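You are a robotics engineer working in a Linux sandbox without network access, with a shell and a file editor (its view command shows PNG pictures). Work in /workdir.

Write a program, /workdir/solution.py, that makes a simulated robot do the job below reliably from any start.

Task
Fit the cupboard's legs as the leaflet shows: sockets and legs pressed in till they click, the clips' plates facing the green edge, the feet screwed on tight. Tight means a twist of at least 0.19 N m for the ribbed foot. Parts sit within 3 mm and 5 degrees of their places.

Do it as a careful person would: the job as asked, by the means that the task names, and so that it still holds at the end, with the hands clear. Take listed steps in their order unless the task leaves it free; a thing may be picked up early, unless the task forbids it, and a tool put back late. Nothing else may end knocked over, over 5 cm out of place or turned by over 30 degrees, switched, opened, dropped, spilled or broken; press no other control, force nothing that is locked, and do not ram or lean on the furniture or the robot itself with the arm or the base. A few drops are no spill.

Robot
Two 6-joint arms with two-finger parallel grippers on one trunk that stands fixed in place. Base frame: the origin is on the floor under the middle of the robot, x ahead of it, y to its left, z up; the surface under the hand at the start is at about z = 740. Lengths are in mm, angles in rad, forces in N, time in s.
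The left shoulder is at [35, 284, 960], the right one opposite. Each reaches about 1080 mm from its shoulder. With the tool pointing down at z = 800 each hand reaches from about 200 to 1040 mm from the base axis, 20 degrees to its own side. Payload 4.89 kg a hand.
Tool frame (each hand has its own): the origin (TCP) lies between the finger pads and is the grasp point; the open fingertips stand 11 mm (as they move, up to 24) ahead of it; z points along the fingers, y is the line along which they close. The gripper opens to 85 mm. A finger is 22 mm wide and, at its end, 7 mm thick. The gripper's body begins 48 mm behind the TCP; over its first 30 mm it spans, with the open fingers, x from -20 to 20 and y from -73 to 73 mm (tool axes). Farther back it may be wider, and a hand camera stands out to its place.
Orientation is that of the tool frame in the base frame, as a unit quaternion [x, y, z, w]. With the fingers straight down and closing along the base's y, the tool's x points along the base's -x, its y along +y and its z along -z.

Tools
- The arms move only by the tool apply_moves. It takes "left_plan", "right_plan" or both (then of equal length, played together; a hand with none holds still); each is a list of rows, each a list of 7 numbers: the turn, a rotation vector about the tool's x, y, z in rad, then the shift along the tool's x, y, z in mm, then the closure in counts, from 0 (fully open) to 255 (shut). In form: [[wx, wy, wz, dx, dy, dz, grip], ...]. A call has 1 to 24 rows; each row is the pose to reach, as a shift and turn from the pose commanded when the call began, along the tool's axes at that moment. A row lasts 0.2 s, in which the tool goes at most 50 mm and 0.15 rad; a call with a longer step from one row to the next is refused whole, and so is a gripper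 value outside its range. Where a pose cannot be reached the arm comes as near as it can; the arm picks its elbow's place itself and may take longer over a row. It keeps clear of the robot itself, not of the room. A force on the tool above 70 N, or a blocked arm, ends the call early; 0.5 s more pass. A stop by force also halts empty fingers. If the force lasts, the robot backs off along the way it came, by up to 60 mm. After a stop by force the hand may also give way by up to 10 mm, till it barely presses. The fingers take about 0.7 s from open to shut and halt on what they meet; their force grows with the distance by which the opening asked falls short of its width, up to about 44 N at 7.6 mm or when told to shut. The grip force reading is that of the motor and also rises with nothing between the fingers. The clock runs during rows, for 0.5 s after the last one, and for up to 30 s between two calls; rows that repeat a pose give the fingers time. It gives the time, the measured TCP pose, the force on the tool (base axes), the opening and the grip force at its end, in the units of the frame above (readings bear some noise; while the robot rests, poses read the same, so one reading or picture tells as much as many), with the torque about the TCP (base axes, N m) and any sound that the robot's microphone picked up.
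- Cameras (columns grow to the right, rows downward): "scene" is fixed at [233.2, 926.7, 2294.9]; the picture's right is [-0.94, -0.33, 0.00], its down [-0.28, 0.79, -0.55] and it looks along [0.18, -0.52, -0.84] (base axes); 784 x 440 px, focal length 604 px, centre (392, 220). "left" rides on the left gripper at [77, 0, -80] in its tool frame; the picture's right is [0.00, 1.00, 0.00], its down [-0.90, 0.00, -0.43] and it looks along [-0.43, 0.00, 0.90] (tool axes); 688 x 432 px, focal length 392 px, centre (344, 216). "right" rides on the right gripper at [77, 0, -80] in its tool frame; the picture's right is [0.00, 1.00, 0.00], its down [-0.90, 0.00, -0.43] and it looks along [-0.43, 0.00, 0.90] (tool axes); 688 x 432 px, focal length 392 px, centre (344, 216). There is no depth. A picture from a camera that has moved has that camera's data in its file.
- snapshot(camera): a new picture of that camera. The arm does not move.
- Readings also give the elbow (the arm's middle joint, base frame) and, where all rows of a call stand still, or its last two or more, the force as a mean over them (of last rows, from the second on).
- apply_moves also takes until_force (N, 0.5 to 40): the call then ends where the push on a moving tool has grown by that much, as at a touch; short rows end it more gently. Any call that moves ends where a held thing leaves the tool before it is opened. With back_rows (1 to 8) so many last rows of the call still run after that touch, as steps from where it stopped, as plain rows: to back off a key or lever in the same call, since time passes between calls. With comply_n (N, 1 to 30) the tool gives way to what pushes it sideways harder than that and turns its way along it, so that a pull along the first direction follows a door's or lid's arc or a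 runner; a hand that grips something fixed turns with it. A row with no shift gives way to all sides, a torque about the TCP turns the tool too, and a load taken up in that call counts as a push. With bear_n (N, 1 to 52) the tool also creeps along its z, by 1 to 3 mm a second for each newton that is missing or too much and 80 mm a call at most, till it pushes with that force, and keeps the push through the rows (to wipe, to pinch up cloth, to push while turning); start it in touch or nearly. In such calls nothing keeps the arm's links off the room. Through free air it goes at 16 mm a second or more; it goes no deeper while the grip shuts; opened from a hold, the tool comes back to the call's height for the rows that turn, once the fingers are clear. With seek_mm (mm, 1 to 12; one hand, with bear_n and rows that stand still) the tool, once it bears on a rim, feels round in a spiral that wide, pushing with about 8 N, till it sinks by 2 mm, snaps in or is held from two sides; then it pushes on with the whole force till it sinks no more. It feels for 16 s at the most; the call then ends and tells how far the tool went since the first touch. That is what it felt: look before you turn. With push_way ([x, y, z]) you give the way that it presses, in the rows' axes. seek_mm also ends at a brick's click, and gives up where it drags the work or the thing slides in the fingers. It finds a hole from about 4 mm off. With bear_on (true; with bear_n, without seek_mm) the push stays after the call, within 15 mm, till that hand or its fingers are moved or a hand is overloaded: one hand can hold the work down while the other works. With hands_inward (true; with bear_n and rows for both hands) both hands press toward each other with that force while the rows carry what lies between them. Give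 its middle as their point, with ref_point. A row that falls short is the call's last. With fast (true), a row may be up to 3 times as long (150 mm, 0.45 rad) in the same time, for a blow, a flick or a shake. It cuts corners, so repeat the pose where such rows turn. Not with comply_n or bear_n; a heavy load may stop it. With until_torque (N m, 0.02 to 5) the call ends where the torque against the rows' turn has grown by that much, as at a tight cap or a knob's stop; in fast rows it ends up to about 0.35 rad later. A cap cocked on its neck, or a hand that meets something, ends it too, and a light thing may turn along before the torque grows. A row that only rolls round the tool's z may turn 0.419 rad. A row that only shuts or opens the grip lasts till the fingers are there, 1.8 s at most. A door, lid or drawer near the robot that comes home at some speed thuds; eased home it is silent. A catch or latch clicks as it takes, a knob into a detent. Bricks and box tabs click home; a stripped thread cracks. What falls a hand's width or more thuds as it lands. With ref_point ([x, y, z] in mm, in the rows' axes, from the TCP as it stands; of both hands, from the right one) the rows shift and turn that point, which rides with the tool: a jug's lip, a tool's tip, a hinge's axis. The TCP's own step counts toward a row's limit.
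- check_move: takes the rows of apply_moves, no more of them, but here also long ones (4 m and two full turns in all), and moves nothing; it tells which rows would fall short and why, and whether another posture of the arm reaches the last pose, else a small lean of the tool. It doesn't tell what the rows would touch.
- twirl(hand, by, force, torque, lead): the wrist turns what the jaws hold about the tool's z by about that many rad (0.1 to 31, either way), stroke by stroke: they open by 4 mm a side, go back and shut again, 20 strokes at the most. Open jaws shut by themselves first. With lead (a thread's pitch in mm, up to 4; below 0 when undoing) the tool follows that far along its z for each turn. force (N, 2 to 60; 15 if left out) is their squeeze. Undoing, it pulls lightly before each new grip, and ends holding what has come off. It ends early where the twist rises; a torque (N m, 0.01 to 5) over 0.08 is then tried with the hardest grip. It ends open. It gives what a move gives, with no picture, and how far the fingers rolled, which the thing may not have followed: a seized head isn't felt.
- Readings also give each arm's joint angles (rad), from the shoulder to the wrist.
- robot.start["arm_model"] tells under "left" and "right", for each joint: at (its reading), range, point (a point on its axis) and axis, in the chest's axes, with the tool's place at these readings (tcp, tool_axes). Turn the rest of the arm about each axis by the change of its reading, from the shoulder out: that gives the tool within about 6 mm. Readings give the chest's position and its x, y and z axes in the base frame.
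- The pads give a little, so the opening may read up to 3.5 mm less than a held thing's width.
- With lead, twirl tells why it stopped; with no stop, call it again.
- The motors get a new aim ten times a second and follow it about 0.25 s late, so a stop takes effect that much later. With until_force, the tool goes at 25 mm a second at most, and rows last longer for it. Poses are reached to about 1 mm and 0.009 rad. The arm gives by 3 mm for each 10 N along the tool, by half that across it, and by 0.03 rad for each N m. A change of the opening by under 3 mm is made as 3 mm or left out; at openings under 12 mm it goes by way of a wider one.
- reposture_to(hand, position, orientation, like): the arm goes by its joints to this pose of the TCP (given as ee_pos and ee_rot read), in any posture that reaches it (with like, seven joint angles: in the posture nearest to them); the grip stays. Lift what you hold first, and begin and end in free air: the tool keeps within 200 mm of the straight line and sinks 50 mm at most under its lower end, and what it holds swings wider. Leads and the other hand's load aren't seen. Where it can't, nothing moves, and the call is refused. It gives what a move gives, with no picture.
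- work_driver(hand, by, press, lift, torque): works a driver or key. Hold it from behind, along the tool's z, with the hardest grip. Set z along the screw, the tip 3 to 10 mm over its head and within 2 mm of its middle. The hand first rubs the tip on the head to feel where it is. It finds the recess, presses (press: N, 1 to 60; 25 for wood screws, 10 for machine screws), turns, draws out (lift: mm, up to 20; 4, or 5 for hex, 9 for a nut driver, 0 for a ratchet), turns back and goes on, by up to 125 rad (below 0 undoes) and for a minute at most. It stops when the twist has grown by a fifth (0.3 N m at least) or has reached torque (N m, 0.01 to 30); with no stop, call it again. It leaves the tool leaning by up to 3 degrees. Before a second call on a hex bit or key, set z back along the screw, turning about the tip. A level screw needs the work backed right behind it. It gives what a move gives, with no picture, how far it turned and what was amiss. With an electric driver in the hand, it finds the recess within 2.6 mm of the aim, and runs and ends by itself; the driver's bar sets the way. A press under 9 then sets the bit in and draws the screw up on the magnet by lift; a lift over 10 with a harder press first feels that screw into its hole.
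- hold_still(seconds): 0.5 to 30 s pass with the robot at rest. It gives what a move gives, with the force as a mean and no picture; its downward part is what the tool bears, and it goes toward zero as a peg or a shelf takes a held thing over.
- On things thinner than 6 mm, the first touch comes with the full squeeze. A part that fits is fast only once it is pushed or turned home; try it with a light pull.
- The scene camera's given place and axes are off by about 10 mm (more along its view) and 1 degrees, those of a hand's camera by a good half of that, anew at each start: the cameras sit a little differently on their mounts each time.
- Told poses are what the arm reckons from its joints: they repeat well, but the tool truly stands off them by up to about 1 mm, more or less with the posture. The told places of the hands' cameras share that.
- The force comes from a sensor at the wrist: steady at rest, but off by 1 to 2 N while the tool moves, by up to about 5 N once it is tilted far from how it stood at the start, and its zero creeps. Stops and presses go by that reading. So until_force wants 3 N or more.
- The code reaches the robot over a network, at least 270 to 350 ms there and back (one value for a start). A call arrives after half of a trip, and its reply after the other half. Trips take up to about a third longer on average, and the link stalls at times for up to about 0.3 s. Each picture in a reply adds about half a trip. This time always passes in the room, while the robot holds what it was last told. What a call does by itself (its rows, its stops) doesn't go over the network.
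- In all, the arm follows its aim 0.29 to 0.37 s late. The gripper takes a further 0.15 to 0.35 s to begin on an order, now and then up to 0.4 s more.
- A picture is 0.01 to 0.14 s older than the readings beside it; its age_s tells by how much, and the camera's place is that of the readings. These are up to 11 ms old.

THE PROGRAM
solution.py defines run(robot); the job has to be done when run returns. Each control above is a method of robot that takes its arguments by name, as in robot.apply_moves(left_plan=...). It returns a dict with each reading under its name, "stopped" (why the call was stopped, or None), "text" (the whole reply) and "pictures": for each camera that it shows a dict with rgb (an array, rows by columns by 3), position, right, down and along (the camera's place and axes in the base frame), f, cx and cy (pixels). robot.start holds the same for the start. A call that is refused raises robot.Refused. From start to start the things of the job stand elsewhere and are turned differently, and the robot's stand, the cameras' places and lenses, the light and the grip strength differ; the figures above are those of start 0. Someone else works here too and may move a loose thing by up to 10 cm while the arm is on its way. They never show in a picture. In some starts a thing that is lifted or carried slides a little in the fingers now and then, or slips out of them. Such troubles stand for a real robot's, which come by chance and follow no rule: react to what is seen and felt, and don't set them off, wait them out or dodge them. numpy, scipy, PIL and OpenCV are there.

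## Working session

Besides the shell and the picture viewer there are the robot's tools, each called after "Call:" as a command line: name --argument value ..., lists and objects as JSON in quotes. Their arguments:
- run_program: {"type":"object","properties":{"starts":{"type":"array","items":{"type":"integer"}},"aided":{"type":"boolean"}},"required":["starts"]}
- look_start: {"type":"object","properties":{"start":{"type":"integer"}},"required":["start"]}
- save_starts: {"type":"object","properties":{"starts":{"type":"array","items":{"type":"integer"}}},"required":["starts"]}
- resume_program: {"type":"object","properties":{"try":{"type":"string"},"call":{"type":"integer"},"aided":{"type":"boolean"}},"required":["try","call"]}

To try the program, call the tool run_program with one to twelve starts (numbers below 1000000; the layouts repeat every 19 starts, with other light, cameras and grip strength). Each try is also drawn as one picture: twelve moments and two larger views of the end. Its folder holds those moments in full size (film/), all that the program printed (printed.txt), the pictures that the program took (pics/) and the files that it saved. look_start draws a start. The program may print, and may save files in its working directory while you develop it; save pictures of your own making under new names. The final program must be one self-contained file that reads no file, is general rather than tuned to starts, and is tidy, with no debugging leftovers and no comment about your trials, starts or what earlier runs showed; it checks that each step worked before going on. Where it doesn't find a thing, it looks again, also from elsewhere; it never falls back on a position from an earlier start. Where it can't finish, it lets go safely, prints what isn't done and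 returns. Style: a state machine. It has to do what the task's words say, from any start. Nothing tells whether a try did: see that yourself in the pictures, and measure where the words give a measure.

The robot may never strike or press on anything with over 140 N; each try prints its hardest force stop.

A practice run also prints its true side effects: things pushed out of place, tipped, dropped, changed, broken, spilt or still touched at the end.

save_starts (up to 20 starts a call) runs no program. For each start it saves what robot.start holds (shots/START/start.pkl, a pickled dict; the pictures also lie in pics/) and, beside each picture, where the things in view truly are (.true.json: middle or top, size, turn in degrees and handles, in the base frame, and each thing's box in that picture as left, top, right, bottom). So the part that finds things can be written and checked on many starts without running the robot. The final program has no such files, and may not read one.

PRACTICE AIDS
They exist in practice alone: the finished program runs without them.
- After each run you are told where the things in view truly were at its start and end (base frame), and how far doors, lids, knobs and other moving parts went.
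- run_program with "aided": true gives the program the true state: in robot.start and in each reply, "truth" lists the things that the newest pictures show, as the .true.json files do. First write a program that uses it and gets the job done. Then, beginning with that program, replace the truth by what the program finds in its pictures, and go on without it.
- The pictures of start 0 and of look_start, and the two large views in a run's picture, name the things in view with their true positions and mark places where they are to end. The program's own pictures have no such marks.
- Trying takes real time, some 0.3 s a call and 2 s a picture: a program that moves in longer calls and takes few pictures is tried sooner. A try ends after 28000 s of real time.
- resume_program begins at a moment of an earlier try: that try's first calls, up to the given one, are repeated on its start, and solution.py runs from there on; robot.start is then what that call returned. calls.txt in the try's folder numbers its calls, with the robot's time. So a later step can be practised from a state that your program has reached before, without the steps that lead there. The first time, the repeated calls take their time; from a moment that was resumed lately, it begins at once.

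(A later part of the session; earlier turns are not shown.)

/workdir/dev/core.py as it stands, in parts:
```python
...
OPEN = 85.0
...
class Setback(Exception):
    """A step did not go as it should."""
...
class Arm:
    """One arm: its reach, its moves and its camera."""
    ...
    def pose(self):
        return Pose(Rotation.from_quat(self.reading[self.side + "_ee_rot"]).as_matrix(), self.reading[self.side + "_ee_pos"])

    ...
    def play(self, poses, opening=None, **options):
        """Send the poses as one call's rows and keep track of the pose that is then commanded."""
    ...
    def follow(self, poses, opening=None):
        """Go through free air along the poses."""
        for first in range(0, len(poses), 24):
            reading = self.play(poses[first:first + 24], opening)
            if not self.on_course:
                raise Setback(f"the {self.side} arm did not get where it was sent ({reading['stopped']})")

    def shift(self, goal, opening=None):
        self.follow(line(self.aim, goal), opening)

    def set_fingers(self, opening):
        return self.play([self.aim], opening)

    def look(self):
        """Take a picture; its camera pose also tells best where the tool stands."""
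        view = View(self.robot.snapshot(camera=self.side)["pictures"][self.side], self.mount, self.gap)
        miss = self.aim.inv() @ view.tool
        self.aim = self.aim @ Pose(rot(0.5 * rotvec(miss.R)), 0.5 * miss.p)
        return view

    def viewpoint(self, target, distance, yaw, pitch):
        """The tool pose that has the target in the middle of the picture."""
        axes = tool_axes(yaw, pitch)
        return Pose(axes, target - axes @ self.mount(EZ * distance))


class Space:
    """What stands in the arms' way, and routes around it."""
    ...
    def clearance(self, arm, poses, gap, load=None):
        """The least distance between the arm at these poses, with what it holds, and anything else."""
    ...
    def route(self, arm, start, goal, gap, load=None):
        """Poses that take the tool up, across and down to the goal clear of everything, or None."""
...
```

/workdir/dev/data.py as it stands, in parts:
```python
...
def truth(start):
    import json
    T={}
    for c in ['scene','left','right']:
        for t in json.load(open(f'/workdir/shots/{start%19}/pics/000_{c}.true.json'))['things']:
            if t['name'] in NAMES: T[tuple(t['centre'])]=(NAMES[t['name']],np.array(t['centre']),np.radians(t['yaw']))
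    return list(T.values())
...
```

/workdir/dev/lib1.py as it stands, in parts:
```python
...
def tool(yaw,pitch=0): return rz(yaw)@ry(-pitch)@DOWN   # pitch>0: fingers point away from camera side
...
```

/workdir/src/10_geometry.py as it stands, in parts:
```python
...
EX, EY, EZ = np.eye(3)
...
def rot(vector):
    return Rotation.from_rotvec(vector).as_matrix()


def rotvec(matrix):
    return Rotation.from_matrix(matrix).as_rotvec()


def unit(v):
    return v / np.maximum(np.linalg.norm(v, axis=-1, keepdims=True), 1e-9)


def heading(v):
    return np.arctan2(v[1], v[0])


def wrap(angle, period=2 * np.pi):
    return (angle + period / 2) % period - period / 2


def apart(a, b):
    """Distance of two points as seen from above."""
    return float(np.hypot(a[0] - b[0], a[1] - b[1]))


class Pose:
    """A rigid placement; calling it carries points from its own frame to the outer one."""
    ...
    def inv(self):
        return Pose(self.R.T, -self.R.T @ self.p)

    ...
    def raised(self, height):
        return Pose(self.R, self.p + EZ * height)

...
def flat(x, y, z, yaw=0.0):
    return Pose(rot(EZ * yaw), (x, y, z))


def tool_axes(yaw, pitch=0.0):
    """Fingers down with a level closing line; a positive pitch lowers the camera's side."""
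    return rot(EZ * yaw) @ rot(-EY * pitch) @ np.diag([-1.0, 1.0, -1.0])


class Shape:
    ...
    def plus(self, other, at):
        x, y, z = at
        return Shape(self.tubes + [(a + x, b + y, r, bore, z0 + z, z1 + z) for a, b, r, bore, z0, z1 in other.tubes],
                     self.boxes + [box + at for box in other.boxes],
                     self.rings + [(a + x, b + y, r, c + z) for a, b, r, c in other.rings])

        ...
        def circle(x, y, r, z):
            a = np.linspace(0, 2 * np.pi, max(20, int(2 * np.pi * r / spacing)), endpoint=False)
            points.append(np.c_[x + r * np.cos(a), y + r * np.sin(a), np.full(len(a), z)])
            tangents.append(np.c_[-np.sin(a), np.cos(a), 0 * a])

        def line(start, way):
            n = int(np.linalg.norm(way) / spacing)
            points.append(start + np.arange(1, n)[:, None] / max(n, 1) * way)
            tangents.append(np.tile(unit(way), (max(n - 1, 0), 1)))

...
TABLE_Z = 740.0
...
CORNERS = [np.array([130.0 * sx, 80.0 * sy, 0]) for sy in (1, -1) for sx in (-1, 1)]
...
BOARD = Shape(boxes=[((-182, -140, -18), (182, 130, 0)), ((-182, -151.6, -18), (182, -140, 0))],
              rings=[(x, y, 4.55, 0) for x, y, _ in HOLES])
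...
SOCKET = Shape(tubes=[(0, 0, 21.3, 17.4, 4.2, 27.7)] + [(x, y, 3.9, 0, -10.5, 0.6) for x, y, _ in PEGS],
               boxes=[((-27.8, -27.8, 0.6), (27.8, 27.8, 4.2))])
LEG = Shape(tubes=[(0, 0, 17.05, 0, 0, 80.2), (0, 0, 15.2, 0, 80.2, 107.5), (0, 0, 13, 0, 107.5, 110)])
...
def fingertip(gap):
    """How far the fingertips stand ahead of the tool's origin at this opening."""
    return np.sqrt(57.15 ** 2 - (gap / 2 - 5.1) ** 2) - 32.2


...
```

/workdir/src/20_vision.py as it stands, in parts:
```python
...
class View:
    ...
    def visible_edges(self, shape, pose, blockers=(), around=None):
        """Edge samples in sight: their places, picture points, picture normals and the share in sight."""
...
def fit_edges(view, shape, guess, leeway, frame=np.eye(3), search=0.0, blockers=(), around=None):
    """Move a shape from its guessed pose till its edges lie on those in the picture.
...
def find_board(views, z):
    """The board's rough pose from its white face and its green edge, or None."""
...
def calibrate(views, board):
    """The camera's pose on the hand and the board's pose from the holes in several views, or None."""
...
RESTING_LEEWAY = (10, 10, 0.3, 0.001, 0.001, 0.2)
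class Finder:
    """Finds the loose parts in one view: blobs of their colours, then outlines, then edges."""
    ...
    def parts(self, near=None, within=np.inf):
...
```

```bash
cd /workdir && cat src/30_arm.py && cat dev/build.sh dev/exp1.py dev/data.py dev/testfind.py
```

```text
# ---------------------------------------------------------------------------------------- arms

OPEN = 85.0
ROW_SHIFT, ROW_TURN = 40.0, 0.14
ROLL_LIMIT = 2.93


class Setback(Exception):
    """A step did not go as it should."""


def line(start, goal, spin=0.0, shift=ROW_SHIFT):
    """Poses along a straight move, without its start; spin is how far it turns about the vertical."""
    rest = rotvec(rot(-EZ * spin) @ goal.R @ start.R.T)
    turn = np.hypot(np.linalg.norm(rest[:2]), spin + rest[2])
    count = int(max(np.linalg.norm(goal.p - start.p) / shift, turn / ROW_TURN)) + 1
    return [Pose(rot(EZ * spin * s) @ rot(rest * s) @ start.R, start.p + s * (goal.p - start.p))
            for s in np.arange(1, count + 1) / count]


class Arm:
    """One arm: its reach, its moves and its camera."""

    def __init__(self, robot, side):
        self.robot, self.side = robot, side
        self.sign = 1 if side == "left" else -1
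        model = robot.start["arm_model"][side]
        chest = Pose(np.array(robot.start["chest axes"]).T, robot.start["chest position"])
        point, axis = chest(model["point"]), np.array(model["axis"]) @ chest.R.T
        tcp, along = chest(model["tcp"]), chest.R @ model["tool_axes"][2]
        self.base = np.array([*point[0, :2], point[1, 2]])
        self.flange = (tcp - point[5]) @ along
        wrist = tcp - self.flange * along
        self.offset = (wrist - self.base) @ axis[1]
        self.knuckle = np.linalg.norm(wrist - point[5])
        self.upper, self.fore = (np.linalg.norm(np.cross(point[b] - point[a], axis[1])) for a, b in ((1, 3), (3, 4)))
        self.mount = MOUNT
        self.opening = OPEN
        self.reading = robot.start
        self.aim = self.pose

    @property
    def pose(self):
        return Pose(Rotation.from_quat(self.reading[self.side + "_ee_rot"]).as_matrix(), self.reading[self.side + "_ee_pos"])

    @property
    def gap(self):
        return self.reading[self.side + "_finger_gap"]

    @property
    def force(self):
        return np.array(self.reading[self.side + "_ft_force"])

    def posture(self, poses):
        """For tool poses: the reach to spare, the wrist's roll and balls that fill the wrist and forearm."""
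        R, p = np.array([pose.R for pose in poses]), np.array([pose.p for pose in poses])
        wrist = p - self.flange * R[:, :, 2]
        d = wrist - self.base
        azimuth = heading(d.T) - np.arcsin(self.offset / np.hypot(d[:, 0], d[:, 1]).clip(abs(self.offset)))
        out = np.c_[np.cos(azimuth), np.sin(azimuth), 0 * azimuth]
        across = np.cross(EZ, out)
        link = unit(np.cross(R[:, :, 2], across))
        joint = wrist - self.knuckle * link - self.offset * across
        span = np.linalg.norm(joint - self.base, axis=1)
        spare = np.minimum(self.upper + self.fore - span, ((joint - self.base) * out).sum(1) - 200)
        roll = np.arctan2((np.cross(link, R[:, :, 0]) * R[:, :, 2]).sum(1), -(link * R[:, :, 0]).sum(1))
        chord = unit(joint - self.base)
        bend = np.arccos(((span ** 2 + self.fore ** 2 - self.upper ** 2) / (2 * span * self.fore)).clip(-1, 1))[:, None]
        forearm = np.sin(bend) * np.cross(chord, across) - np.cos(bend) * chord
        centres = [wrist - k * link for k in (55, 105)] + [joint + k * self.offset * across for k in (-0.15, 0.25, 0.6)]
        centres += [joint + k * forearm for k in (60, 120, 180, 240)]
        return spare, roll, np.concatenate([np.stack(centres, 1), np.full((len(p), len(centres), 1), 48)], 2)

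    def reaches(self, poses):
        """Whether the arm can follow these poses one after the other."""
        spare, roll, _ = self.posture(poses)
        return spare.min() > 10 and np.abs(roll).max() < ROLL_LIMIT and (np.abs(np.diff(roll)) < 2).all()

    def call(self, control, **arguments):
        try:
            self.reading = getattr(self.robot, control)(**arguments)
        except self.robot.Refused as refusal:
            raise Setback(f"the robot refused a move ({refusal})") from refusal
        return self.reading

    def play(self, poses, opening=None, **options):
        """Send the poses as one call's rows and keep track of the pose that is then commanded."""
        self.opening = self.opening if opening is None else opening
        grip = float(np.clip(round(255 * (1 - self.opening / OPEN)), 0, 255))
        steps = [self.aim.inv() @ pose for pose in poses]
        rows = [[*rotvec(step.R).tolist(), *step.p.tolist(), grip] for step in steps]
        reading = self.call("apply_moves", **{self.side + "_plan": rows}, **options)
        miss = poses[-1].inv() @ self.pose
        self.on_course = (not reading["stopped"] and np.linalg.norm(miss.p) < 4 and np.linalg.norm(rotvec(miss.R)) < 0.025)
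        self.aim = poses[-1] if self.on_course else self.pose
        return reading

    def follow(self, poses, opening=None):
        """Go through free air along the poses."""
        for first in range(0, len(poses), 24):
            reading = self.play(poses[first:first + 24], opening)
            if not self.on_course:
                raise Setback(f"the {self.side} arm did not get where it was sent ({reading['stopped']})")

    def shift(self, goal, opening=None):
        self.follow(line(self.aim, goal), opening)

    def set_fingers(self, opening):
        return self.play([self.aim], opening)

    def look(self):
        """Take a picture; its camera pose also tells best where the tool stands."""
        view = View(self.robot.snapshot(camera=self.side)["pictures"][self.side], self.mount, self.gap)
        miss = self.aim.inv() @ view.tool
        self.aim = self.aim @ Pose(rot(0.5 * rotvec(miss.R)), 0.5 * miss.p)
        return view

    def viewpoint(self, target, distance, yaw, pitch):
        """The tool pose that has the target in the middle of the picture."""
        axes = tool_axes(yaw, pitch)
        return Pose(axes, target - axes @ self.mount(EZ * distance))


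class Space:
    """What stands in the arms' way, and routes around it."""

    def __init__(self, things, floor):
        self.things, self.floor = things, floor

    def clearance(self, arm, poses, gap, load=None):
        """The least distance between the arm at these poses, with what it holds, and anything else."""
        own = hand_balls(gap)
        if load is not None:
            own = np.vstack([own, np.c_[load, np.zeros(len(load))]])
        balls = np.array([np.c_[pose(own[:, :3]), own[:, 3]] for pose in poses]).reshape(-1, 4)
        balls = np.vstack([balls, arm.posture(poses)[2].reshape(-1, 4)])
        least = min((balls[:, 2] - balls[:, 3]).min() - self.floor, (arm.sign * balls[:, 1] - balls[:, 3]).min() + 380)
        for shape, pose in self.things:
            near = balls[np.linalg.norm(balls[:, :3] - pose(shape.middle), axis=1) - balls[:, 3] < shape.size + 40]
            if len(near):
                least = min(least, (shape.distance(pose.inv()(near[:, :3])) - near[:, 3]).min())
        return min(least, 40)

    def route(self, arm, start, goal, gap, load=None):
        """Poses that take the tool up, across and down to the goal clear of everything, or None."""
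        ends = [self.clearance(arm, [pose], gap, load) for pose in (start, goal)]
        turn = heading(goal.R[:, 1]) - heading(start.R[:, 1])
        spins = [wrap(turn), wrap(turn) - np.copysign(2 * np.pi, wrap(turn))]
        homeward = [unit((arm.base - pose.p) * (1, 1, 0)) for pose in (start, goal)]
        top = max(start.p[2], goal.p[2])
        for back, lift in sorted(itertools.product((0, 80, 160, 240), (0, 35, 70, 110, 160, 230)), key=sum):
            over = [Pose(pose.R, (*(pose.p + back * way)[:2], top + lift)) for pose, way in zip((start, goal), homeward)]
            for spin in spins:
                legs = [(start, over[0], 0.0), (*over, spin), (over[1], goal, 0.0)]
                legs = [leg for leg in legs if leg[0] is over[0] or np.linalg.norm(leg[0].p - leg[1].p) > 1]
                poses = [pose for leg in legs for pose in line(*leg)]
                needs = [min(18, 18 if leg[0] is over[0] else ends[leg[0] is not start] - 1) for leg in legs]
                if arm.reaches(poses) and all(self.clearance(arm, line(*leg, shift=15), gap, load) >= need
                                              for leg, need in zip(legs, needs)):
                    return poses
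        return None

#!/bin/bash
# build.sh extra-files... : library + extras -> solution.py ; library alone -> dev/core.py
cd /workdir
cat src/[1-8]*.py > dev/core.py
cat dev/core.py "$@" > solution.py
python3 -c "import ast;ast.parse(open('solution.py').read())"

import pickle
def run(robot):
    arms=[Arm(robot,s) for s in ('left','right')]
    LOG=[]
    snap=robot.snapshot
    def look(arm,tag):
        r=snap(camera=arm.side); LOG.append(dict(tag=tag,side=arm.side,pic=r['pictures'][arm.side],gap=arm.gap,truth=r.get('truth')))
        return View(r['pictures'][arm.side],arm.mount,arm.gap)
    space=Space([],TABLE_Z+60)
    def go(arm,goal):
        poses=space.route(arm,arm.aim,goal,OPEN)
        if poses is None: print('no route',goal.p); return False
        arm.follow(poses); return True
    park=lambda a: Pose(tool_axes(a.sign*.4),(450,a.sign*570,1080))
    go(arms[1],park(arms[1]))
    truth=None
    for arm in arms:
        s=arm.sign; views=[]
        for t,yaw in (((620,s*60,740),0),((620,s*380,740),0),((900,s*330,740),0),((900,s*30,740),-s*.4)):
            go(arm,arm.viewpoint(np.array(t,float),490,yaw,-.25)); views.append(look(arm,'survey'))
        board=find_board([views[0],views[3]],758); print('board',board.p,board.yaw)
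        leaf=find_leaflet(views,board); print('leaflet',leaf.p,leaf.yaw)
        space=Space([(LEAFLET,leaf)],TABLE_Z+40)
        cal=[views[0]]
        for d,yaw,pit in ((330,0,.15),(300,1.2,-.3),(300,-1.3,.15),(300,-2.3,-.45)):
            if go(arm,arm.viewpoint(board.p,d,s*yaw,pit)): cal.append(look(arm,'cal'))
        arm.mount,board=calibrate(cal,board); print('cal',board.p,board.yaw,(MOUNT.inv()@arm.mount).p)
        things={(t['name'],tuple(t['centre'])) for e in LOG for t in e['truth']}
        for name,c in sorted(things):
            if name in('leaflet','cupboard base') or s*(c[1]-board.p[1])<0: continue
            c=np.array(c,float); az=heading(c-arm.base)
            for yaw,pit in ((az+np.random.uniform(-2,2),np.random.choice([0,0,-.3,-.7])),(az,0),(az,.3)):
                goal=arm.viewpoint(c,190,yaw,pit)
                if arm.reaches([goal]) and space.clearance(arm,[goal],OPEN)>15 and go(arm,goal): look(arm,'close'); break
        go(arm,park(arm))
    pickle.dump(LOG,open('log.pkl','wb'))
import sys; sys.path.insert(0,'/workdir/dev')
from core import *
import pickle
NAMES={'leg socket':'socket','grey leg':'leg','orange plinth clip':'clip','ribbed foot':'foot'}
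def truth(start):
    import json
    T={}
    for c in ['scene','left','right']:
        for t in json.load(open(f'/workdir/shots/{start%19}/pics/000_{c}.true.json'))['things']:
            if t['name'] in NAMES: T[tuple(t['centre'])]=(NAMES[t['name']],np.array(t['centre']),np.radians(t['yaw']))
    return list(T.values())
def sets():
    for s in (4,8,18,1):
        L=pickle.load(open(f'/workdir/runs/006_start{s}/log.pkl','rb'))
        for side in ('left','right'):
            E=[e for e in L if e['side']==side]; V=[View(e['pic'],MOUNT,e['gap']) for e in E]
            b=find_board(V[:1],758); m,b=calibrate([V[0]]+[v for v,e in zip(V,E) if e['tag']=='cal'],b)
            for v,e in zip(V,E): v.mount=m; v.tag=e['tag']; v.gap=e['gap']
            yield s,side,b,V
    for s,f,sel in ((10,'005_start10',range(4,9)),(3,'004_start3',range(0,9))):
        E=[e for e in pickle.load(open(f'/workdir/runs/{f}/log.pkl','rb'))]
        V=[View(e['pic'],MOUNT,e['read'][e['side']+'_finger_gap']) for e in E]
        b=find_board([V[sel[0]]],758); m,b=calibrate([V[i] for i in sel],b)
        for v,e in zip(V,E): v.mount=m; v.tag=e['tag']; v.gap=e['read'][e['side']+'_finger_gap']
        yield s,'left',b,[v for v,e in zip(V,E) if e['side']=='left' and e['tag']!='sm']
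from data import *
import time
from PIL import Image
tiles=[]; E={k:[] for k in SHAPES}; tt=0; n=0
def tile(v,c,parts,txt):
    im=v.rgb.copy()
    for p in parts:
        for u in v.visible_edges(p.shape,p.pose)[1]: im[int(round(u[1])),int(round(u[0]))]=(0,255,0)
    u=v.project(c); k=220/(130*v.pixels_per_mm(c))
    im=cv2.warpAffine(im,np.array([[k,0,110-k*u[0]],[0,k,110-k*u[1]]]),(220,220)); cv2.putText(im,txt,(2,12),0,.4,(255,0,0),1); tiles.append(im)
for s,side,b,V in sets():
    T=truth(s)
    for i,v in enumerate(V):
        if v.tag in('grip','hand') or v.camera.axis[2]>-.7: continue
        t=time.time(); P=Finder(v,b,[]).parts(); tt+=time.time()-t; n+=1
        for p in P:
            k,c,yaw=min(T,key=lambda t:apart(t[1],p.middle)); d=apart(c,p.middle)
            py=heading(p.pose.axis) if p.kind=='leg' else p.pose.yaw
            dy=0 if k=='foot' else np.degrees(wrap(py-yaw,np.pi/2 if k=='socket' else 2*np.pi))
            if k!=p.kind or d>4 or abs(dy)>4: tile(v,p.middle,[p],f'{s}{side[0]}{i} {p.kind} {d:.0f} {dy:.0f} s{p.score:.2f}')
            else: E[k].append((d,abs(dy),p.score))
        for k,c,yaw in T:
            ps=resting(k,list(RESTS[k])[0],yaw,c,740)
            if v.camera.inv()(c)[2]>60 and v.visible_edges(SHAPES[k],ps)[3]>.95 and not any(apart(c,p.middle)<20 for p in P): tile(v,c,[],f'{s}{side[0]}{i} MISS {k}')
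for k,e in E.items(): print(k,len(e),np.percentile(e,[2,50,95],axis=0).round(2).T.tolist())
print(len(tiles),'bad; time/view',tt/n)
tiles=tiles[:40]; tiles+=[np.zeros((220,220,3),np.uint8)]*(-len(tiles)%8)
Image.fromarray(np.vstack([np.hstack(tiles[i:i+8]) for i in range(0,len(tiles),8)])).save('/workdir/tmp/m.png')
```

```bash
cd /workdir && python3 -c "
import sys; sys.path.insert(0,'dev')
from data import *
for s in (0,3): 
    print(s)
    for k,c,y in truth(s): print(' ',k,c,round(np.degrees(y)))
import json
print(json.load(open('shots/0/pics/000_scene.true.json'))['things'][:3])
"; cat runs/006_start1/calls.txt | head -20; ls runs/006_start1
```

```text
0
  clip [780. 359. 750.] -92
  clip [ 682. -528.  750.] 177
  socket [732. 207. 759.] 70
  leg [625. 175. 757.] -27
  foot [543. 376. 763.] 40
  socket [ 451. -130.  759.] 21
  leg [ 563. -351.  757.] -6
  foot [ 457. -252.  763.] -30
  socket [455. 114. 759.] 51
  leg [823. 196. 757.] -114
  foot [581. 263. 763.] -53
  socket [ 517. -483.  759.] -136
  leg [ 851. -322.  757.] -7
  foot [ 782. -438.  763.] 130
3
  clip [749. 310. 750.] -38
  clip [ 541. -233.  750.] 87
  socket [492. 136. 759.] 88
  leg [705. 449. 757.] 43
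  foot [850. 392. 763.] 166
  socket [ 491. -113.  759.] 98
  leg [ 994. -176.  757.] 87
  foot [ 792. -324.  763.] 42
  socket [593. 410. 759.] 163
  leg [880.  95. 757.] -104
  foot [512. 306. 763.] 159
  socket [ 560. -404.  759.] 63
  leg [ 660. -251.  757.] -52
  foot [ 697. -356.  763.] -103
[{'name': 'cupboard base', 'centre': [661.0, -69.0, 749.0], 'size': [364.0, 282.0, 18.0], 'yaw': -91.0, 'tilt': 0, 'foot_top_z': [740.0, 758.0], 'box': [291, 151, 417, 265]}, {'name': 'orange plinth clip', 'centre': [780.0, 359.0, 750.0], 'size': [48.0, 55.0, 20.0], 'yaw': -92.0, 'tilt': 0, 'foot_top_z': [740.0, 760.0], 'box': [253, 300, 276, 321]}, {'name': 'orange plinth clip', 'centre': [682.0, -528.0, 750.0], 'size': [48.0, 55.0, 20.0], 'yaw': 177.0, 'tilt': 0, 'foot_top_z': [740.0, 760.0], 'box': [388, 94, 403, 110]}]
1 3.6 s apply_moves
2 7.0 s apply_moves
3 7.5 s snapshot
4 11.4 s apply_moves
5 11.9 s snapshot
6 12.5 s snapshot
7 13.2 s snapshot
8 18.6 s apply_moves
9 19.1 s snapshot
10 22.5 s apply_moves
11 22.9 s snapshot
12 28.1 s apply_moves
13 28.5 s snapshot
14 31.7 s apply_moves
15 32.0 s snapshot
16 36.4 s apply_moves
17 36.9 s snapshot
18 39.7 s apply_moves
19 40.1 s snapshot
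20 43.1 s apply_moves
calls.txt
film
film.png
log.pkl
pics
printed.txt
solution.py
```

View /workdir/start0/pics/000_scene.png

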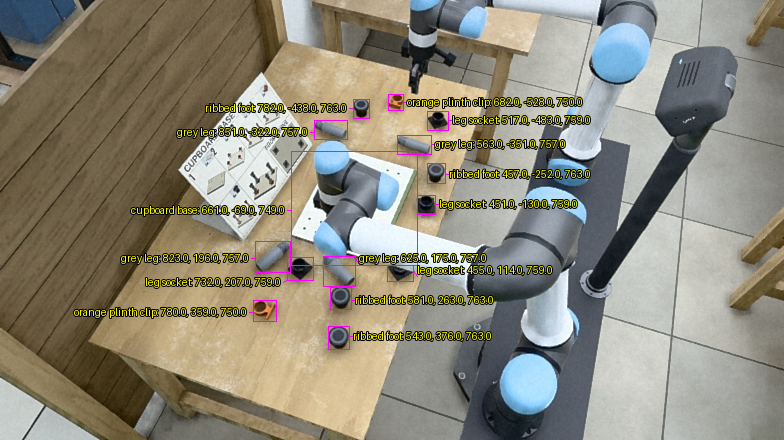

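```bash
cd /workdir && cat > dev/h.py <<'EOF'

import pickle
np.set_printoptions(precision=2,suppress=True,linewidth=160)
def show(tag,arm,r=None):
    r=r or arm.reading; s=arm.side
    print(tag,'t%.1f'%r['time_s'],'p',np.array(r[s+'_ee_pos']),'F',np.array(r[s+'_ft_force']),'T',np.array(r[s+'_ft_torque']),'gap',r[s+'_finger_gap'],'gf',r[s+'_grasp_force'],'| stopped:',r['stopped'])
    extra=[l for l in r['text'].split('\n') if l.strip() and not l.startswith(('left_','right_','time_s','chest'))]
    if extra: print('     ',' / '.join(extra)[:600])
def pp(p): return f'{p.p} yaw {np.degrees(p.yaw):.1f} axis {p.axis*100}'
def overlay(v,items,name):
    im=cv2.resize(v.rgb,None,fx=2,fy=2,interpolation=cv2.INTER_CUBIC)
    for (sh,ps),col in zip(items,[(0,255,0),(255,0,0),(0,128,255),(255,0,255)]):
        for u in v.visible_edges(sh,ps,[i for i in items if i[0] is not sh])[1]: cv2.circle(im,(int(round(u[0]*2+.5)),int(round(u[1]*2+.5))),0,col,-1)
    cv2.imwrite(name+'.png',im[...,::-1])
park=lambda a: Pose(tool_axes(a.sign*.4),(450,a.sign*570,1080))
def go(arm,goal,space=None,load=None,opening=None):
    space=space or Space([],TABLE_Z)
    poses=space.route(arm,arm.aim,goal,arm.gap,load)
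    if poses is None: raise Setback('no route %s'%goal.p)
    arm.follow(poses,opening)
def setup(arm):
    s=arm.sign
    go(arm,arm.viewpoint(np.array((620,s*60,740.)),490,0,-.25)); views=[arm.look()]
    board=find_board(views,758)
    for d,yaw,pit in ((330,0,.15),(300,1.2,-.3),(300,-1.3,.15),(300,-2.3,-.45)):
        go(arm,arm.viewpoint(board.p,d,s*yaw,pit)); views.append(arm.look())
    arm.mount,board=calibrate(views,board)
    print('MOUNT_%s='%arm.side,'Pose(rot(%s),%s)'%(rotvec(arm.mount.R).round(6).tolist(),arm.mount.p.round(3).tolist()))
    print('BOARD_%s='%arm.side,'flat(*%s,%.5f)'%(board.p.round(3).tolist(),board.yaw))
    return board
def close(arm,board,kind,c,yaw=0,pitch=0,known=()):
    c=np.array(c,float)
    go(arm,arm.viewpoint(c,200,yaw,pitch)); v=arm.look()
    P=[p for p in Finder(v,board,list(known)).parts(c,40) if p.kind==kind]
    p=min(P,key=lambda p:apart(p.middle,c)); print('found',kind,pp(p.pose),p.score)
    return p
HELD=(2,1,2,.05,.03,.05)
EOF
cat > dev/exp2.py <<'EOF'
def run(robot):
    L,R=arms=[Arm(robot,s) for s in ('left','right')]
    go(R,park(R))
    board=setup(L)
    part=close(L,board,'socket',(732,207,759))
    yaw=wrap(part.pose.yaw,np.pi/2)
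    G=Pose(tool_axes(yaw),part.pose(EZ*(5.7+fingertip(40))))
    go(L,G.raised(60),opening=66)
    L.play(line(L.aim,G,shift=15)); show('down',L)
    L.set_fingers(0); show('grip',L)
    held=L.aim.inv()@part.pose
    L.shift(G.raised(70)); show('lift',L)
    v=L.look()
    f=fit_edges(v,SOCKET,v.tool@held,HELD,v.tool.R,search=3); h2=v.tool.inv()@f.pose
    print('held',pp(held),'\n ->',pp(h2),f.score); overlay(v,[(SOCKET,f.pose)],'held')
    held=h2
    seats=[board@Pose(rot(EZ*k*np.pi/2),CORNERS[0]) for k in range(4)]
    seat=min(seats,key=lambda s:abs(wrap(heading((s@held.inv()).R[:,1])-np.pi/2)))
    T=seat@held.inv()
    go(L,T.raised(55)@Pose(p=-EX*0)); v=L.look()
    f=fit_edges(v,SOCKET,v.tool@held,HELD,v.tool.R,search=2); held=v.tool.inv()@f.pose
    b=fit_edges(v,BOARD,board,(2,2,.2,.0005,.0005,.01),search=2,blockers=[(SOCKET,f.pose)],around=(seat.p,90))
    print('held',pp(held),f.score,'\nboard',pp(b.pose),b.score, 'seat shift',(b.pose@board.inv())(seat.p)-seat.p); overlay(v,[(SOCKET,f.pose),(BOARD,b.pose)],'over')
    seat=b.pose@board.inv()@seat
    T=seat@held.inv(); print('T',pp(T))
    print('HELD_=','Pose(rot(%s),%s)'%(rotvec(held.R).round(6).tolist(),held.p.round(3).tolist()))
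    print('SEAT_=','flat(*%s,%.5f)'%(seat.p.round(3).tolist(),seat.yaw))
    L.shift(T.raised(16)); show('above',L); v=L.look(); print('tool miss',(T.raised(16).inv()@v.tool).p)
    overlay(v,[(SOCKET,v.tool@held),(BOARD,b.pose)],'above')
    L.play(line(L.aim,T.raised(-3),shift=3),until_force=8); show('touch',L); print('height',L.pose.p-T.p)
    L.look()
    L.play([L.aim]*5,bear_n=30); show('bear30',L); print('height',L.pose.p-T.p)
    L.play([L.aim]*5,bear_n=50); show('bear50',L); print('height',L.pose.p-T.p)
    L.look()
    print(L.reading.keys())
EOF
bash dev/build.sh dev/h.py dev/exp2.py
```

```text
(no output)
```

Call:
run_program --starts '[0]'

```text
start 0: the program crashed; ended at 36 s after 17 calls; force stops 0; side effects: none; picture: runs/007_start0/film.png
truly, at the start (base frame, mm): cupboard base middle [661.0, -69.0, 749.0], turned -91.0 degrees; orange plinth clip middle [780.0, 359.0, 750.0], turned -92.0 degrees; orange plinth clip middle [682.0, -528.0, 750.0], turned 177.0 degrees; leg socket middle [732.0, 207.0, 759.0], turned 70.0 degrees; grey leg middle [625.0, 175.0, 757.0], turned -27.0 degrees; ribbed foot middle [543.0, 376.0, 763.0], turned 40.0 degrees; leg socket middle [451.0, -130.0, 759.0], turned 21.0 degrees; grey leg middle [563.0, -351.0, 757.0], turned -6.0 degrees; ribbed foot middle [457.0, -252.0, 763.0], turned -30.0 degrees; leg socket middle [455.0, 114.0, 759.0], turned 51.0 degrees; grey leg middle [823.0, 196.0, 757.0], turned -114.0 degrees; ribbed foot middle [581.0, 263.0, 763.0], turned -53.0 degrees; leg socket middle [517.0, -483.0, 759.0], turned -136.0 degrees; grey leg middle [851.0, -322.0, 757.0], turned -7.0 degrees; ribbed foot middle [782.0, -438.0, 763.0], turned 130.0 degrees
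truly, at the end (base frame, mm): cupboard base middle [661.0, -69.0, 749.0], turned -91.0 degrees; orange plinth clip middle [780.0, 359.0, 750.0], turned -92.0 degrees; orange plinth clip middle [682.0, -528.0, 750.0], turned 177.0 degrees; leg socket middle [734.0, 187.0, 759.0], turned 68.0 degrees; grey leg middle [625.0, 175.0, 757.0], turned -27.0 degrees; ribbed foot middle [543.0, 376.0, 763.0], turned 40.0 degrees; leg socket middle [451.0, -130.0, 759.0], turned 21.0 degrees; grey leg middle [563.0, -351.0, 757.0], turned -6.0 degrees; ribbed foot middle [457.0, -252.0, 763.0], turned -30.0 degrees; grey leg middle [823.0, 196.0, 757.0], turned -114.0 degrees; ribbed foot middle [581.0, 263.0, 763.0], turned -53.0 degrees; leg socket middle [517.0, -483.0, 759.0], turned -136.0 degrees; grey leg middle [851.0, -322.0, 757.0], turned -7.0 degrees; ribbed foot middle [782.0, -438.0, 763.0], turned 130.0 degrees; leaflet middle [1005.0, -48.0, 873.0], turned -96.0 degrees
MOUNT_left= Pose(rot([-0.344501, -0.354834, 1.539925]),[75.757, 1.611, -76.592])
BOARD_left= flat(*[671.042, -68.818, 758.837],-1.58407)
found socket [731.1  207.28 751.95] yaw 70.1 axis [  0.  -0. 100.] 1.6422997905795735
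down t31.5 p [732.4 206.2 779.7] F [ 0.8 -0.1  0.4] T [0.01 0.12 0.01] gap 66.3 gf 0.0 | stopped: None
      left joints allow a turn about the tool's z of: [2.793, -3.142]
grip t34.1 p [732.3 206.1 779.8] F [0.7 0.  0.4] T [-0.03  0.12  0.02] gap 42.9 gf 43.4 | stopped: None
      left joints allow a turn about the tool's z of: [2.793, -3.142]
Traceback (most recent call last):
  File "solution.py", line 854, in run
    L.shift(G.raised(70)); show('lift',L)
    ~~~~~~~^^^^^^^^^^^^^^
  File "solution.py", line 749, in shift
    self.follow(line(self.aim, goal), opening)
    ~~~~~~~~~~~^^^^^^^^^^^^^^^^^^^^^^^^^^^^^^^
  File "solution.py", line 746, in follow
    raise Setback(f"the {self.side} arm did not get where it was sent ({reading['stopped']})")
<run_path>.Setback: the left arm did not get where it was sent (stopped in row 2 (left hand): the held thing left the tool; the commanded pose is now the measured one)
```

View /workdir/runs/007_start0/film.png

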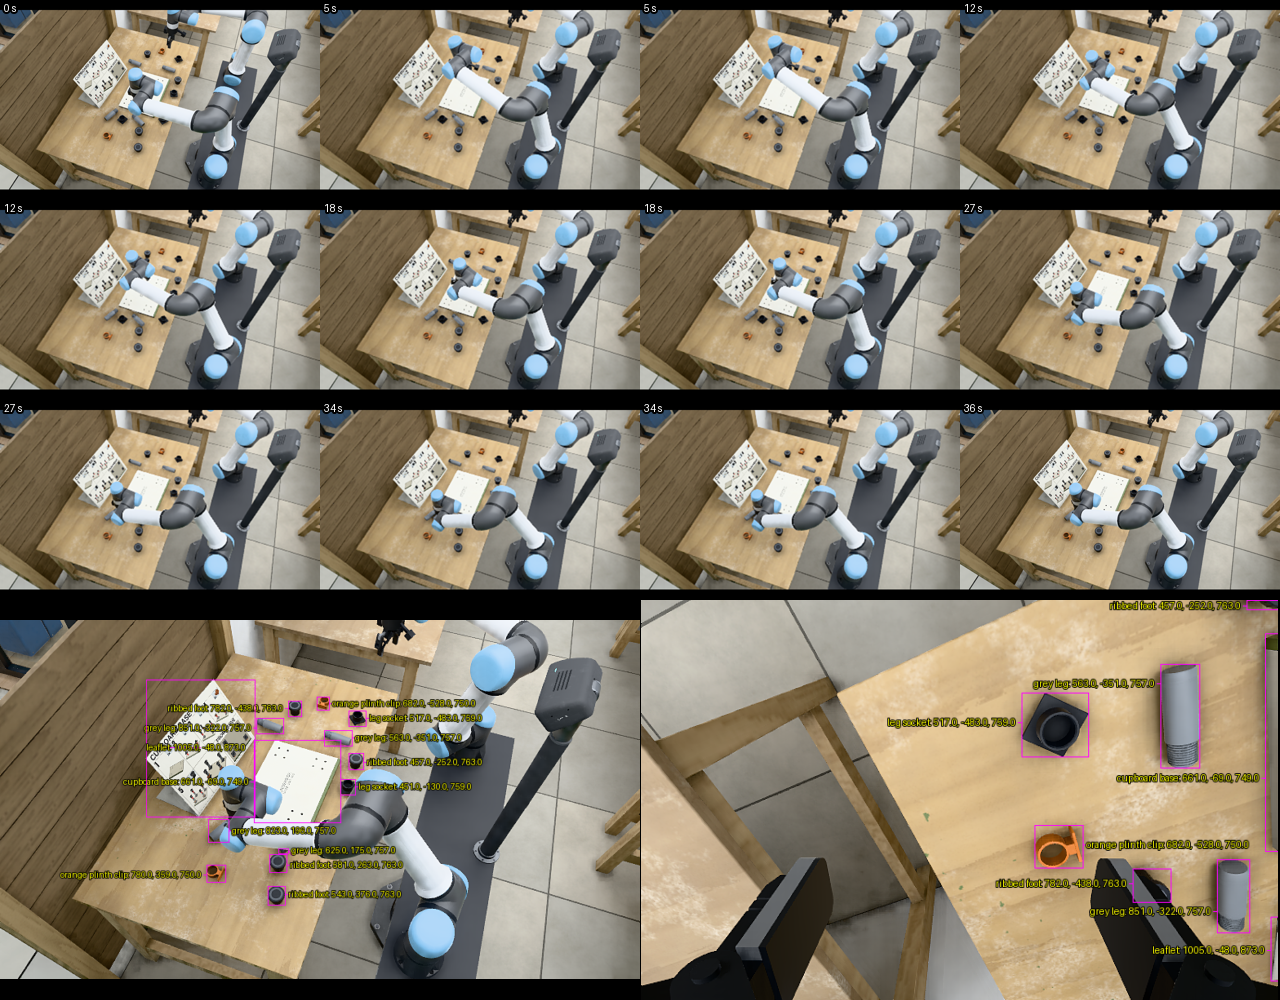

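```bash
cd /workdir && cat runs/007_start0/calls.txt; ls runs/007_start0/pics runs/007_start0/film
```

```text
1 2.3 s apply_moves
2 5.0 s apply_moves
3 5.3 s snapshot
4 8.4 s apply_moves
5 8.9 s snapshot
6 12.2 s apply_moves
7 12.6 s snapshot
8 17.8 s apply_moves
9 18.1 s snapshot
10 21.4 s apply_moves
11 21.7 s snapshot
12 27.0 s apply_moves
13 27.4 s snapshot
14 29.5 s apply_moves
15 31.5 s apply_moves
16 34.1 s apply_moves
17 35.7 s apply_moves
runs/007_start0/film:
00_0s.png
01_5s.png
02_5s.png
03_12s.png
04_12s.png
05_18s.png
06_18s.png
07_27s.png
08_27s.png
09_34s.png
10_34s.png
11_36s.png

runs/007_start0/pics:
000_left.json
000_left.png
000_right.json
000_right.png
000_scene.json
000_scene.png
003_left.json
003_left.png
006_left.json
006_left.png
009_left.json
009_left.png
012_left.json
012_left.png
014_left.json
014_left.png
017_left.json
017_left.png
```

```bash
cd /workdir && cat > dev/k0.py <<'EOF'
MOUNT_left= Pose(rot([-0.344501, -0.354834, 1.539925]),[75.757, 1.611, -76.592])
BOARD_left= flat(*[671.042, -68.818, 758.837],-1.58407)
def resume(robot,opening=OPEN):
    print('arm_model' in robot.start)
    L=Arm(robot,'left'); L.mount=MOUNT_left; L.opening=opening
    return L,BOARD_left
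EOF
python3 - <<'EOF'
s=open('/workdir/dev/exp2.py').read()
s=s.replace("""    L,R=arms=[Arm(robot,s) for s in ('left','right')]
    go(R,park(R))
    board=setup(L)
    part=close(L,board,'socket',(732,207,759))""","""    L,board=resume(robot); show('start',L); L.look(); L.set_fingers(85)
    part=close(L,board,'socket',(734,187,759))""")
open('/workdir/dev/exp3.py','w').write(s)
EOF
bash dev/build.sh dev/h.py dev/k0.py dev/exp3.py
```

```text
(no output)
```

Call:
resume_program --try "007_start0" --call 17 --aided true

```text
start 0: the program ran to its end; ended at 61 s after 18 calls; force stops 0; side effects: unit socket0 is still touched; picture: runs/008_start0/film.png
truly, at the start (base frame, mm): cupboard base middle [661.0, -69.0, 749.0], turned -91.0 degrees; orange plinth clip middle [780.0, 359.0, 750.0], turned -92.0 degrees; orange plinth clip middle [682.0, -528.0, 750.0], turned 177.0 degrees; leg socket middle [732.0, 207.0, 759.0], turned 70.0 degrees; grey leg middle [625.0, 175.0, 757.0], turned -27.0 degrees; ribbed foot middle [543.0, 376.0, 763.0], turned 40.0 degrees; leg socket middle [451.0, -130.0, 759.0], turned 21.0 degrees; grey leg middle [563.0, -351.0, 757.0], turned -6.0 degrees; ribbed foot middle [457.0, -252.0, 763.0], turned -30.0 degrees; leg socket middle [455.0, 114.0, 759.0], turned 51.0 degrees; grey leg middle [823.0, 196.0, 757.0], turned -114.0 degrees; ribbed foot middle [581.0, 263.0, 763.0], turned -53.0 degrees; leg socket middle [517.0, -483.0, 759.0], turned -136.0 degrees; grey leg middle [851.0, -322.0, 757.0], turned -7.0 degrees; ribbed foot middle [782.0, -438.0, 763.0], turned 130.0 degrees
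truly, at the end (base frame, mm): cupboard base middle [661.0, -69.0, 749.0], turned -91.0 degrees; orange plinth clip middle [780.0, 359.0, 750.0], turned -92.0 degrees; orange plinth clip middle [682.0, -528.0, 750.0], turned 177.0 degrees; leg socket middle [754.0, 59.0, 766.0], turned 89.0 degrees; grey leg middle [625.0, 175.0, 757.0], turned -27.0 degrees; ribbed foot middle [543.0, 376.0, 763.0], turned 40.0 degrees; grey leg middle [563.0, -351.0, 757.0], turned -6.0 degrees; ribbed foot middle [457.0, -252.0, 763.0], turned -30.0 degrees; leg socket middle [455.0, 114.0, 759.0], turned 51.0 degrees; grey leg middle [823.0, 196.0, 757.0], turned -114.0 degrees; ribbed foot middle [581.0, 263.0, 763.0], turned -53.0 degrees; leg socket middle [517.0, -483.0, 759.0], turned -136.0 degrees; grey leg middle [851.0, -322.0, 757.0], turned -7.0 degrees; ribbed foot middle [782.0, -438.0, 763.0], turned 130.0 degrees; leaflet middle [1005.0, -48.0, 873.0], turned -96.0 degrees
: [2.793, -3.142]
grip t47.3 p [733.3 186.8 780.7] F [-0.4 -0.1  0.7] T [ 0.   -0.05  0.  ] gap 42.9 gf 43.6 | stopped: None
      left joints allow a turn about the tool's z of: [2.793, -3.142]
lift t48.8 p [732.8 187.  850.2] F [ 0.2 -0.2 -0.5] T [ 0.03  0.05 -0.01] gap 42.9 gf 44.0 | stopped: None
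      left joints allow a turn about the tool's z of: [2.793, -3.142]
held [ 0.    0.   28.67] yaw 90.0 axis [  -0.   -0. -100.] 
 -> [-1.13 -0.28 29.81] yaw 90.4 axis [  0.66   1.77 -99.98] 0.5698924731182796
held [-1.13 -0.21 29.8 ] yaw 90.1 axis [  1.12   0.78 -99.99] 0.5783783783783784 
board [671.45 -68.94 758.87] yaw -90.8 axis [ -0.   0. 100.] 1.0 seat shift [ 0.46 -0.16  0.03]
T [752.42  59.94 788.68] yaw 179.3 axis [ -1.11   0.79 -99.99]
HELD_= Pose(rot([2.218483, 2.220838, 0.021134]),[-1.132, -0.214, 29.801])
SEAT_= flat(*[753.221, 59.947, 758.866],1.55708)
above t53.3 p [753.5  59.1 803.4] F [-0.6 -0.2 -0.2] T [ 0.02 -0.09  0.01] gap 42.9 gf 43.8 | stopped: None
      left joints allow a turn about the tool's z of: [3.316, -2.618]
tool miss [-0.2  -0.37  0.4 ]
touch t56.2 p [754.2  59.3 793. ] F [-0.2 -0.2  0.8] T [-0.02  0.01  0.07] gap 42.9 gf 43.7 | stopped: stopped in row 7 (left hand): the force on the tool changed by as much as was asked; the commanded pose now lies on the row's line, as far along as the tool got
      left joints allow a turn about the tool's z of: [3.316, -2.618] / stopped in row 7 (left hand): the force on the tool changed by as much as was asked; the commanded pose now lies on the row's line, as far along as the tool got
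height [ 1.78 -0.64  4.32]
bear30 t58.7 p [753.9  59.4 787.5] F [-8.4  3.6 23.8] T [0.04 0.05 0.08] gap 42.9 gf 43.4 | stopped: None
      left joints allow a turn about the tool's z of: [3.316, -2.618] / heard: snap
height [ 1.48 -0.54 -1.18]
bear50 t60.7 p [754.6  59.4 785.5] F [-12.4   4.7  50.2] T [0.05 0.29 0.04] gap 42.9 gf 43.6 | stopped: None
      left joints allow a turn about the tool's z of: [3.316, -2.618]
height [ 2.18 -0.54 -3.18]
dict_keys(['stopped', 'text', 'time_s', 'left_ee_pos', 'left_ee_rot', 'left_ft_force', 'left_mean force', 'left_ft_torque', 'left_finger_gap', 'left_grasp_force', 'left_joint angles', 'left_elbow', 'right_ee_pos', 'right_ee_rot', 'right_ft_force', 'right_mean force', 'right_ft_torque', 'right_finger_gap', 'right_grasp_force', 'right_joint angles', 'right_elbow', "left joints allow a turn about the tool's z of", 'chest position', 'chest axes', 'truth', 'pictures'])
```

```bash
cd /workdir && ls runs/008_start0 runs/008_start0/pics; head -8 runs/008_start0/printed.txt; cat runs/008_start0/calls.txt | tail -20
```

```text
runs/008_start0:
above.png
calls.txt
film
film.png
held.png
over.png
pics
printed.txt
solution.py

runs/008_start0/pics:
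024_left.json
024_left.png
028_left.json
028_left.png
034_left.json
034_left.png
036_left.json
036_left.png
039_left.json
039_left.png
041_left.json
041_left.png
045_left.json
045_left.png
True
start t35.7 p [732.1 206.4 849.9] F [-0.1  0.   0.2] T [-0.01 -0.03 -0.02] gap 26.5 gf 1.0 | stopped: stopped in row 2 (left hand): the held thing left the tool; the commanded pose is now the measured one
      left joints allow a turn about the tool's z of: [2.793, -3.142] / stopped in row 2 (left hand): the held thing left the tool; the commanded pose is now the measured one
found socket [732.7  187.65 751.88] yaw 68.1 axis [ -0.  -0. 100.] 1.6488859942465117
down t44.8 p [733.5 186.8 780.5] F [-0.1 -0.2  0.3] T [ 0.02 -0.02  0.  ] gap 65.9 gf 0.1 | stopped: None
      left joints allow a turn about the tool's z of: [2.793, -3.142]
grip t47.3 p [733.3 186.8 780.7] F [-0.4 -0.1  0.7] T [ 0.   -0.05  0.  ] gap 42.9 gf 43.6 | stopped: None
      left joints allow a turn about the tool's z of: [2.793, -3.142]
16 34.1 s apply_moves
17 35.7 s apply_moves
18 36.0 s snapshot
19 38.4 s apply_moves
20 40.2 s apply_moves
21 40.6 s snapshot
22 42.8 s apply_moves
23 44.8 s apply_moves
24 47.3 s apply_moves
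25 48.8 s apply_moves
26 49.2 s snapshot
27 51.4 s apply_moves
28 51.8 s snapshot
29 53.3 s apply_moves
30 53.6 s snapshot
31 56.2 s apply_moves
32 56.5 s snapshot
33 58.7 s apply_moves
34 60.7 s apply_moves
35 61.1 s snapshot
```

View /workdir/runs/008_start0/over.png

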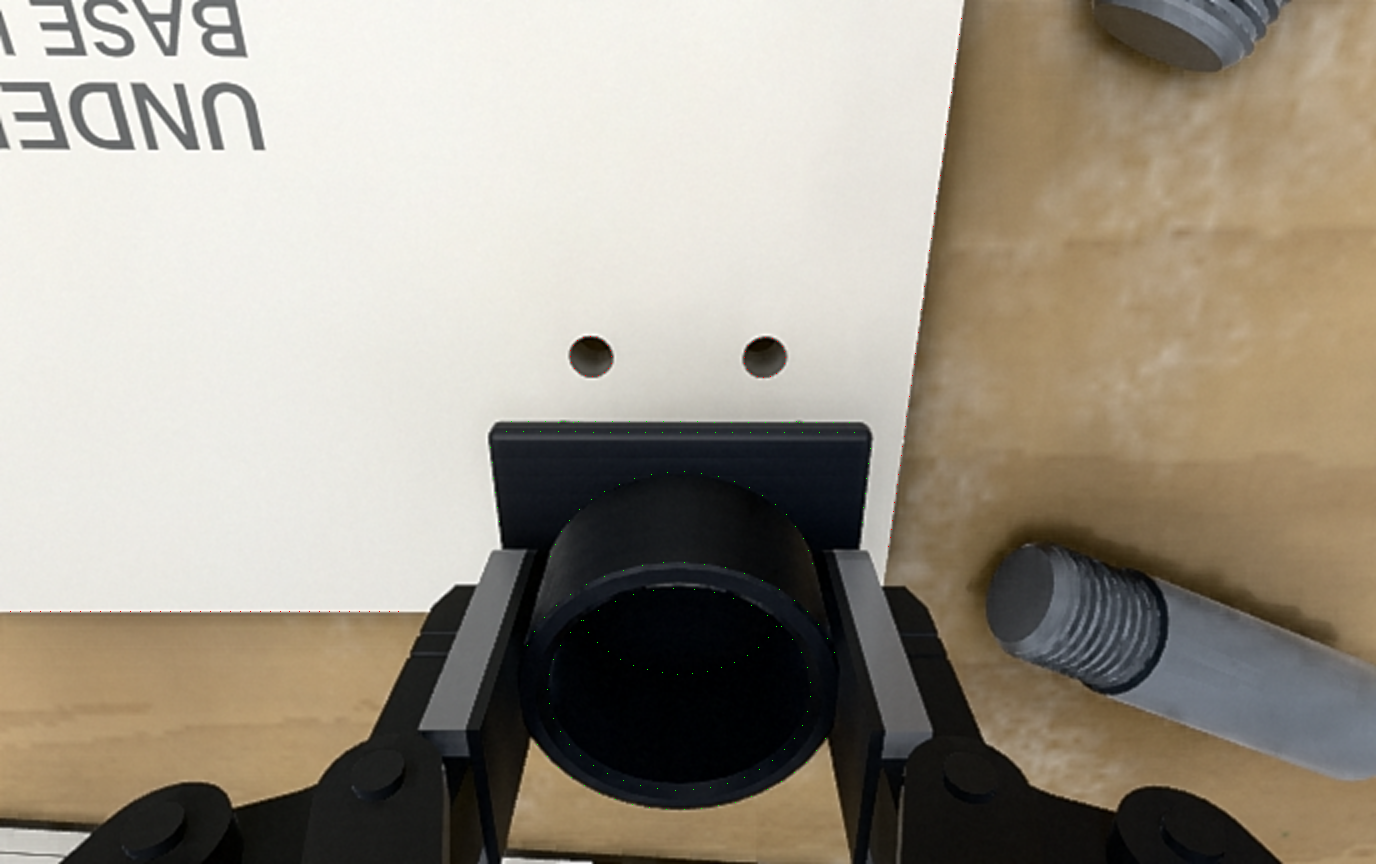

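```bash
cd /workdir && sed -i "s/'chest'))\]/'chest','left joints','right joints'))]/" dev/h.py && cat > dev/exp4.py <<'EOF'
def run(robot):
    L,board=resume(robot,0)
    seat=flat(*[753.221, 59.947, 758.866],1.55708)
    L.aim=L.pose
    L.shift(L.aim.raised(6)); show('pull',L)
    L.set_fingers(70); L.shift(L.aim.raised(80))
    asm=BOARD.plus(SOCKET,CORNERS[0])
    part=close(L,board,'leg',(625,175,757),known=[(asm,board)])
    G=Pose(tool_axes(heading(part.pose.axis),-np.pi/4),part.pose(EZ*58))@Pose(p=EZ*(10-fingertip(34)))
    print('clear',Space([],741).clearance(L,[G],50),Space([],741).clearance(L,[G],34))
    go(L,G.raised(70),opening=55)
    v=L.look(); f=fit_edges(v,LEG,part.pose,RESTING_LEEWAY,search=3); print('relook',pp(f.pose),f.score); overlay(v,[(LEG,f.pose)],'relook')
    L.play(line(L.aim,G,shift=15)); show('down',L)
    L.set_fingers(0); show('grip',L)
    held=L.aim.inv()@part.pose
    L.shift(G.raised(100)); show('lift',L)
    v=L.look()
    f=fit_edges(v,LEG,v.tool@held,HELD,v.tool.R,search=3); h2=v.tool.inv()@f.pose
    print('held',pp(held),'\n ->',pp(h2),f.score); overlay(v,[(LEG,f.pose)],'held')
    held=h2
    def target(held,seat,yaw):
        a=held.axis; t=tool_axes(yaw,np.pi/4); w=np.cross(t@a,EZ); R=rot(unit(w)*np.arcsin(np.linalg.norm(w)))@t
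        return Pose(R,seat.p+EZ*4.2-R@held.p)
    T=target(held,seat,0.)
    go(L,T.raised(70)); v=L.look()
    f=fit_edges(v,LEG,v.tool@held,HELD,v.tool.R,search=2); held=v.tool.inv()@f.pose
    b=fit_edges(v,asm,board,(2,2,.2,.0005,.0005,.003),search=2,blockers=[(LEG,f.pose)],around=(seat.p,90))
    print('held',pp(held),f.score,'\nboard',pp(b.pose),b.score, 'seat shift',b.pose(CORNERS[0])-seat.p); overlay(v,[(LEG,f.pose),(asm,b.pose)],'over')
    seat=b.pose@Pose(p=CORNERS[0])
    T=target(held,seat,0.); print('T',pp(T))
    L.shift(T.raised(29)); show('above',L); v=L.look(); print('tool miss',(T.raised(29).p-v.tool.p))
    overlay(v,[(LEG,v.tool@held),(asm,b.pose)],'above')
    L.play(line(L.aim,T.raised(-3),shift=3),until_force=8); show('touch',L); print('height',L.pose.p-T.p)
    L.look()
    way=(L.aim.R.T@-EZ).tolist()
    L.play([L.aim]*5,bear_n=30,push_way=way); show('bear30',L); print('height',L.pose.p-T.p)
    L.play([L.aim]*5,bear_n=50,push_way=way); show('bear50',L); print('height',L.pose.p-T.p)
    L.look()
EOF
bash dev/build.sh dev/h.py dev/k0.py dev/exp4.py
```

```text
(no output)
```

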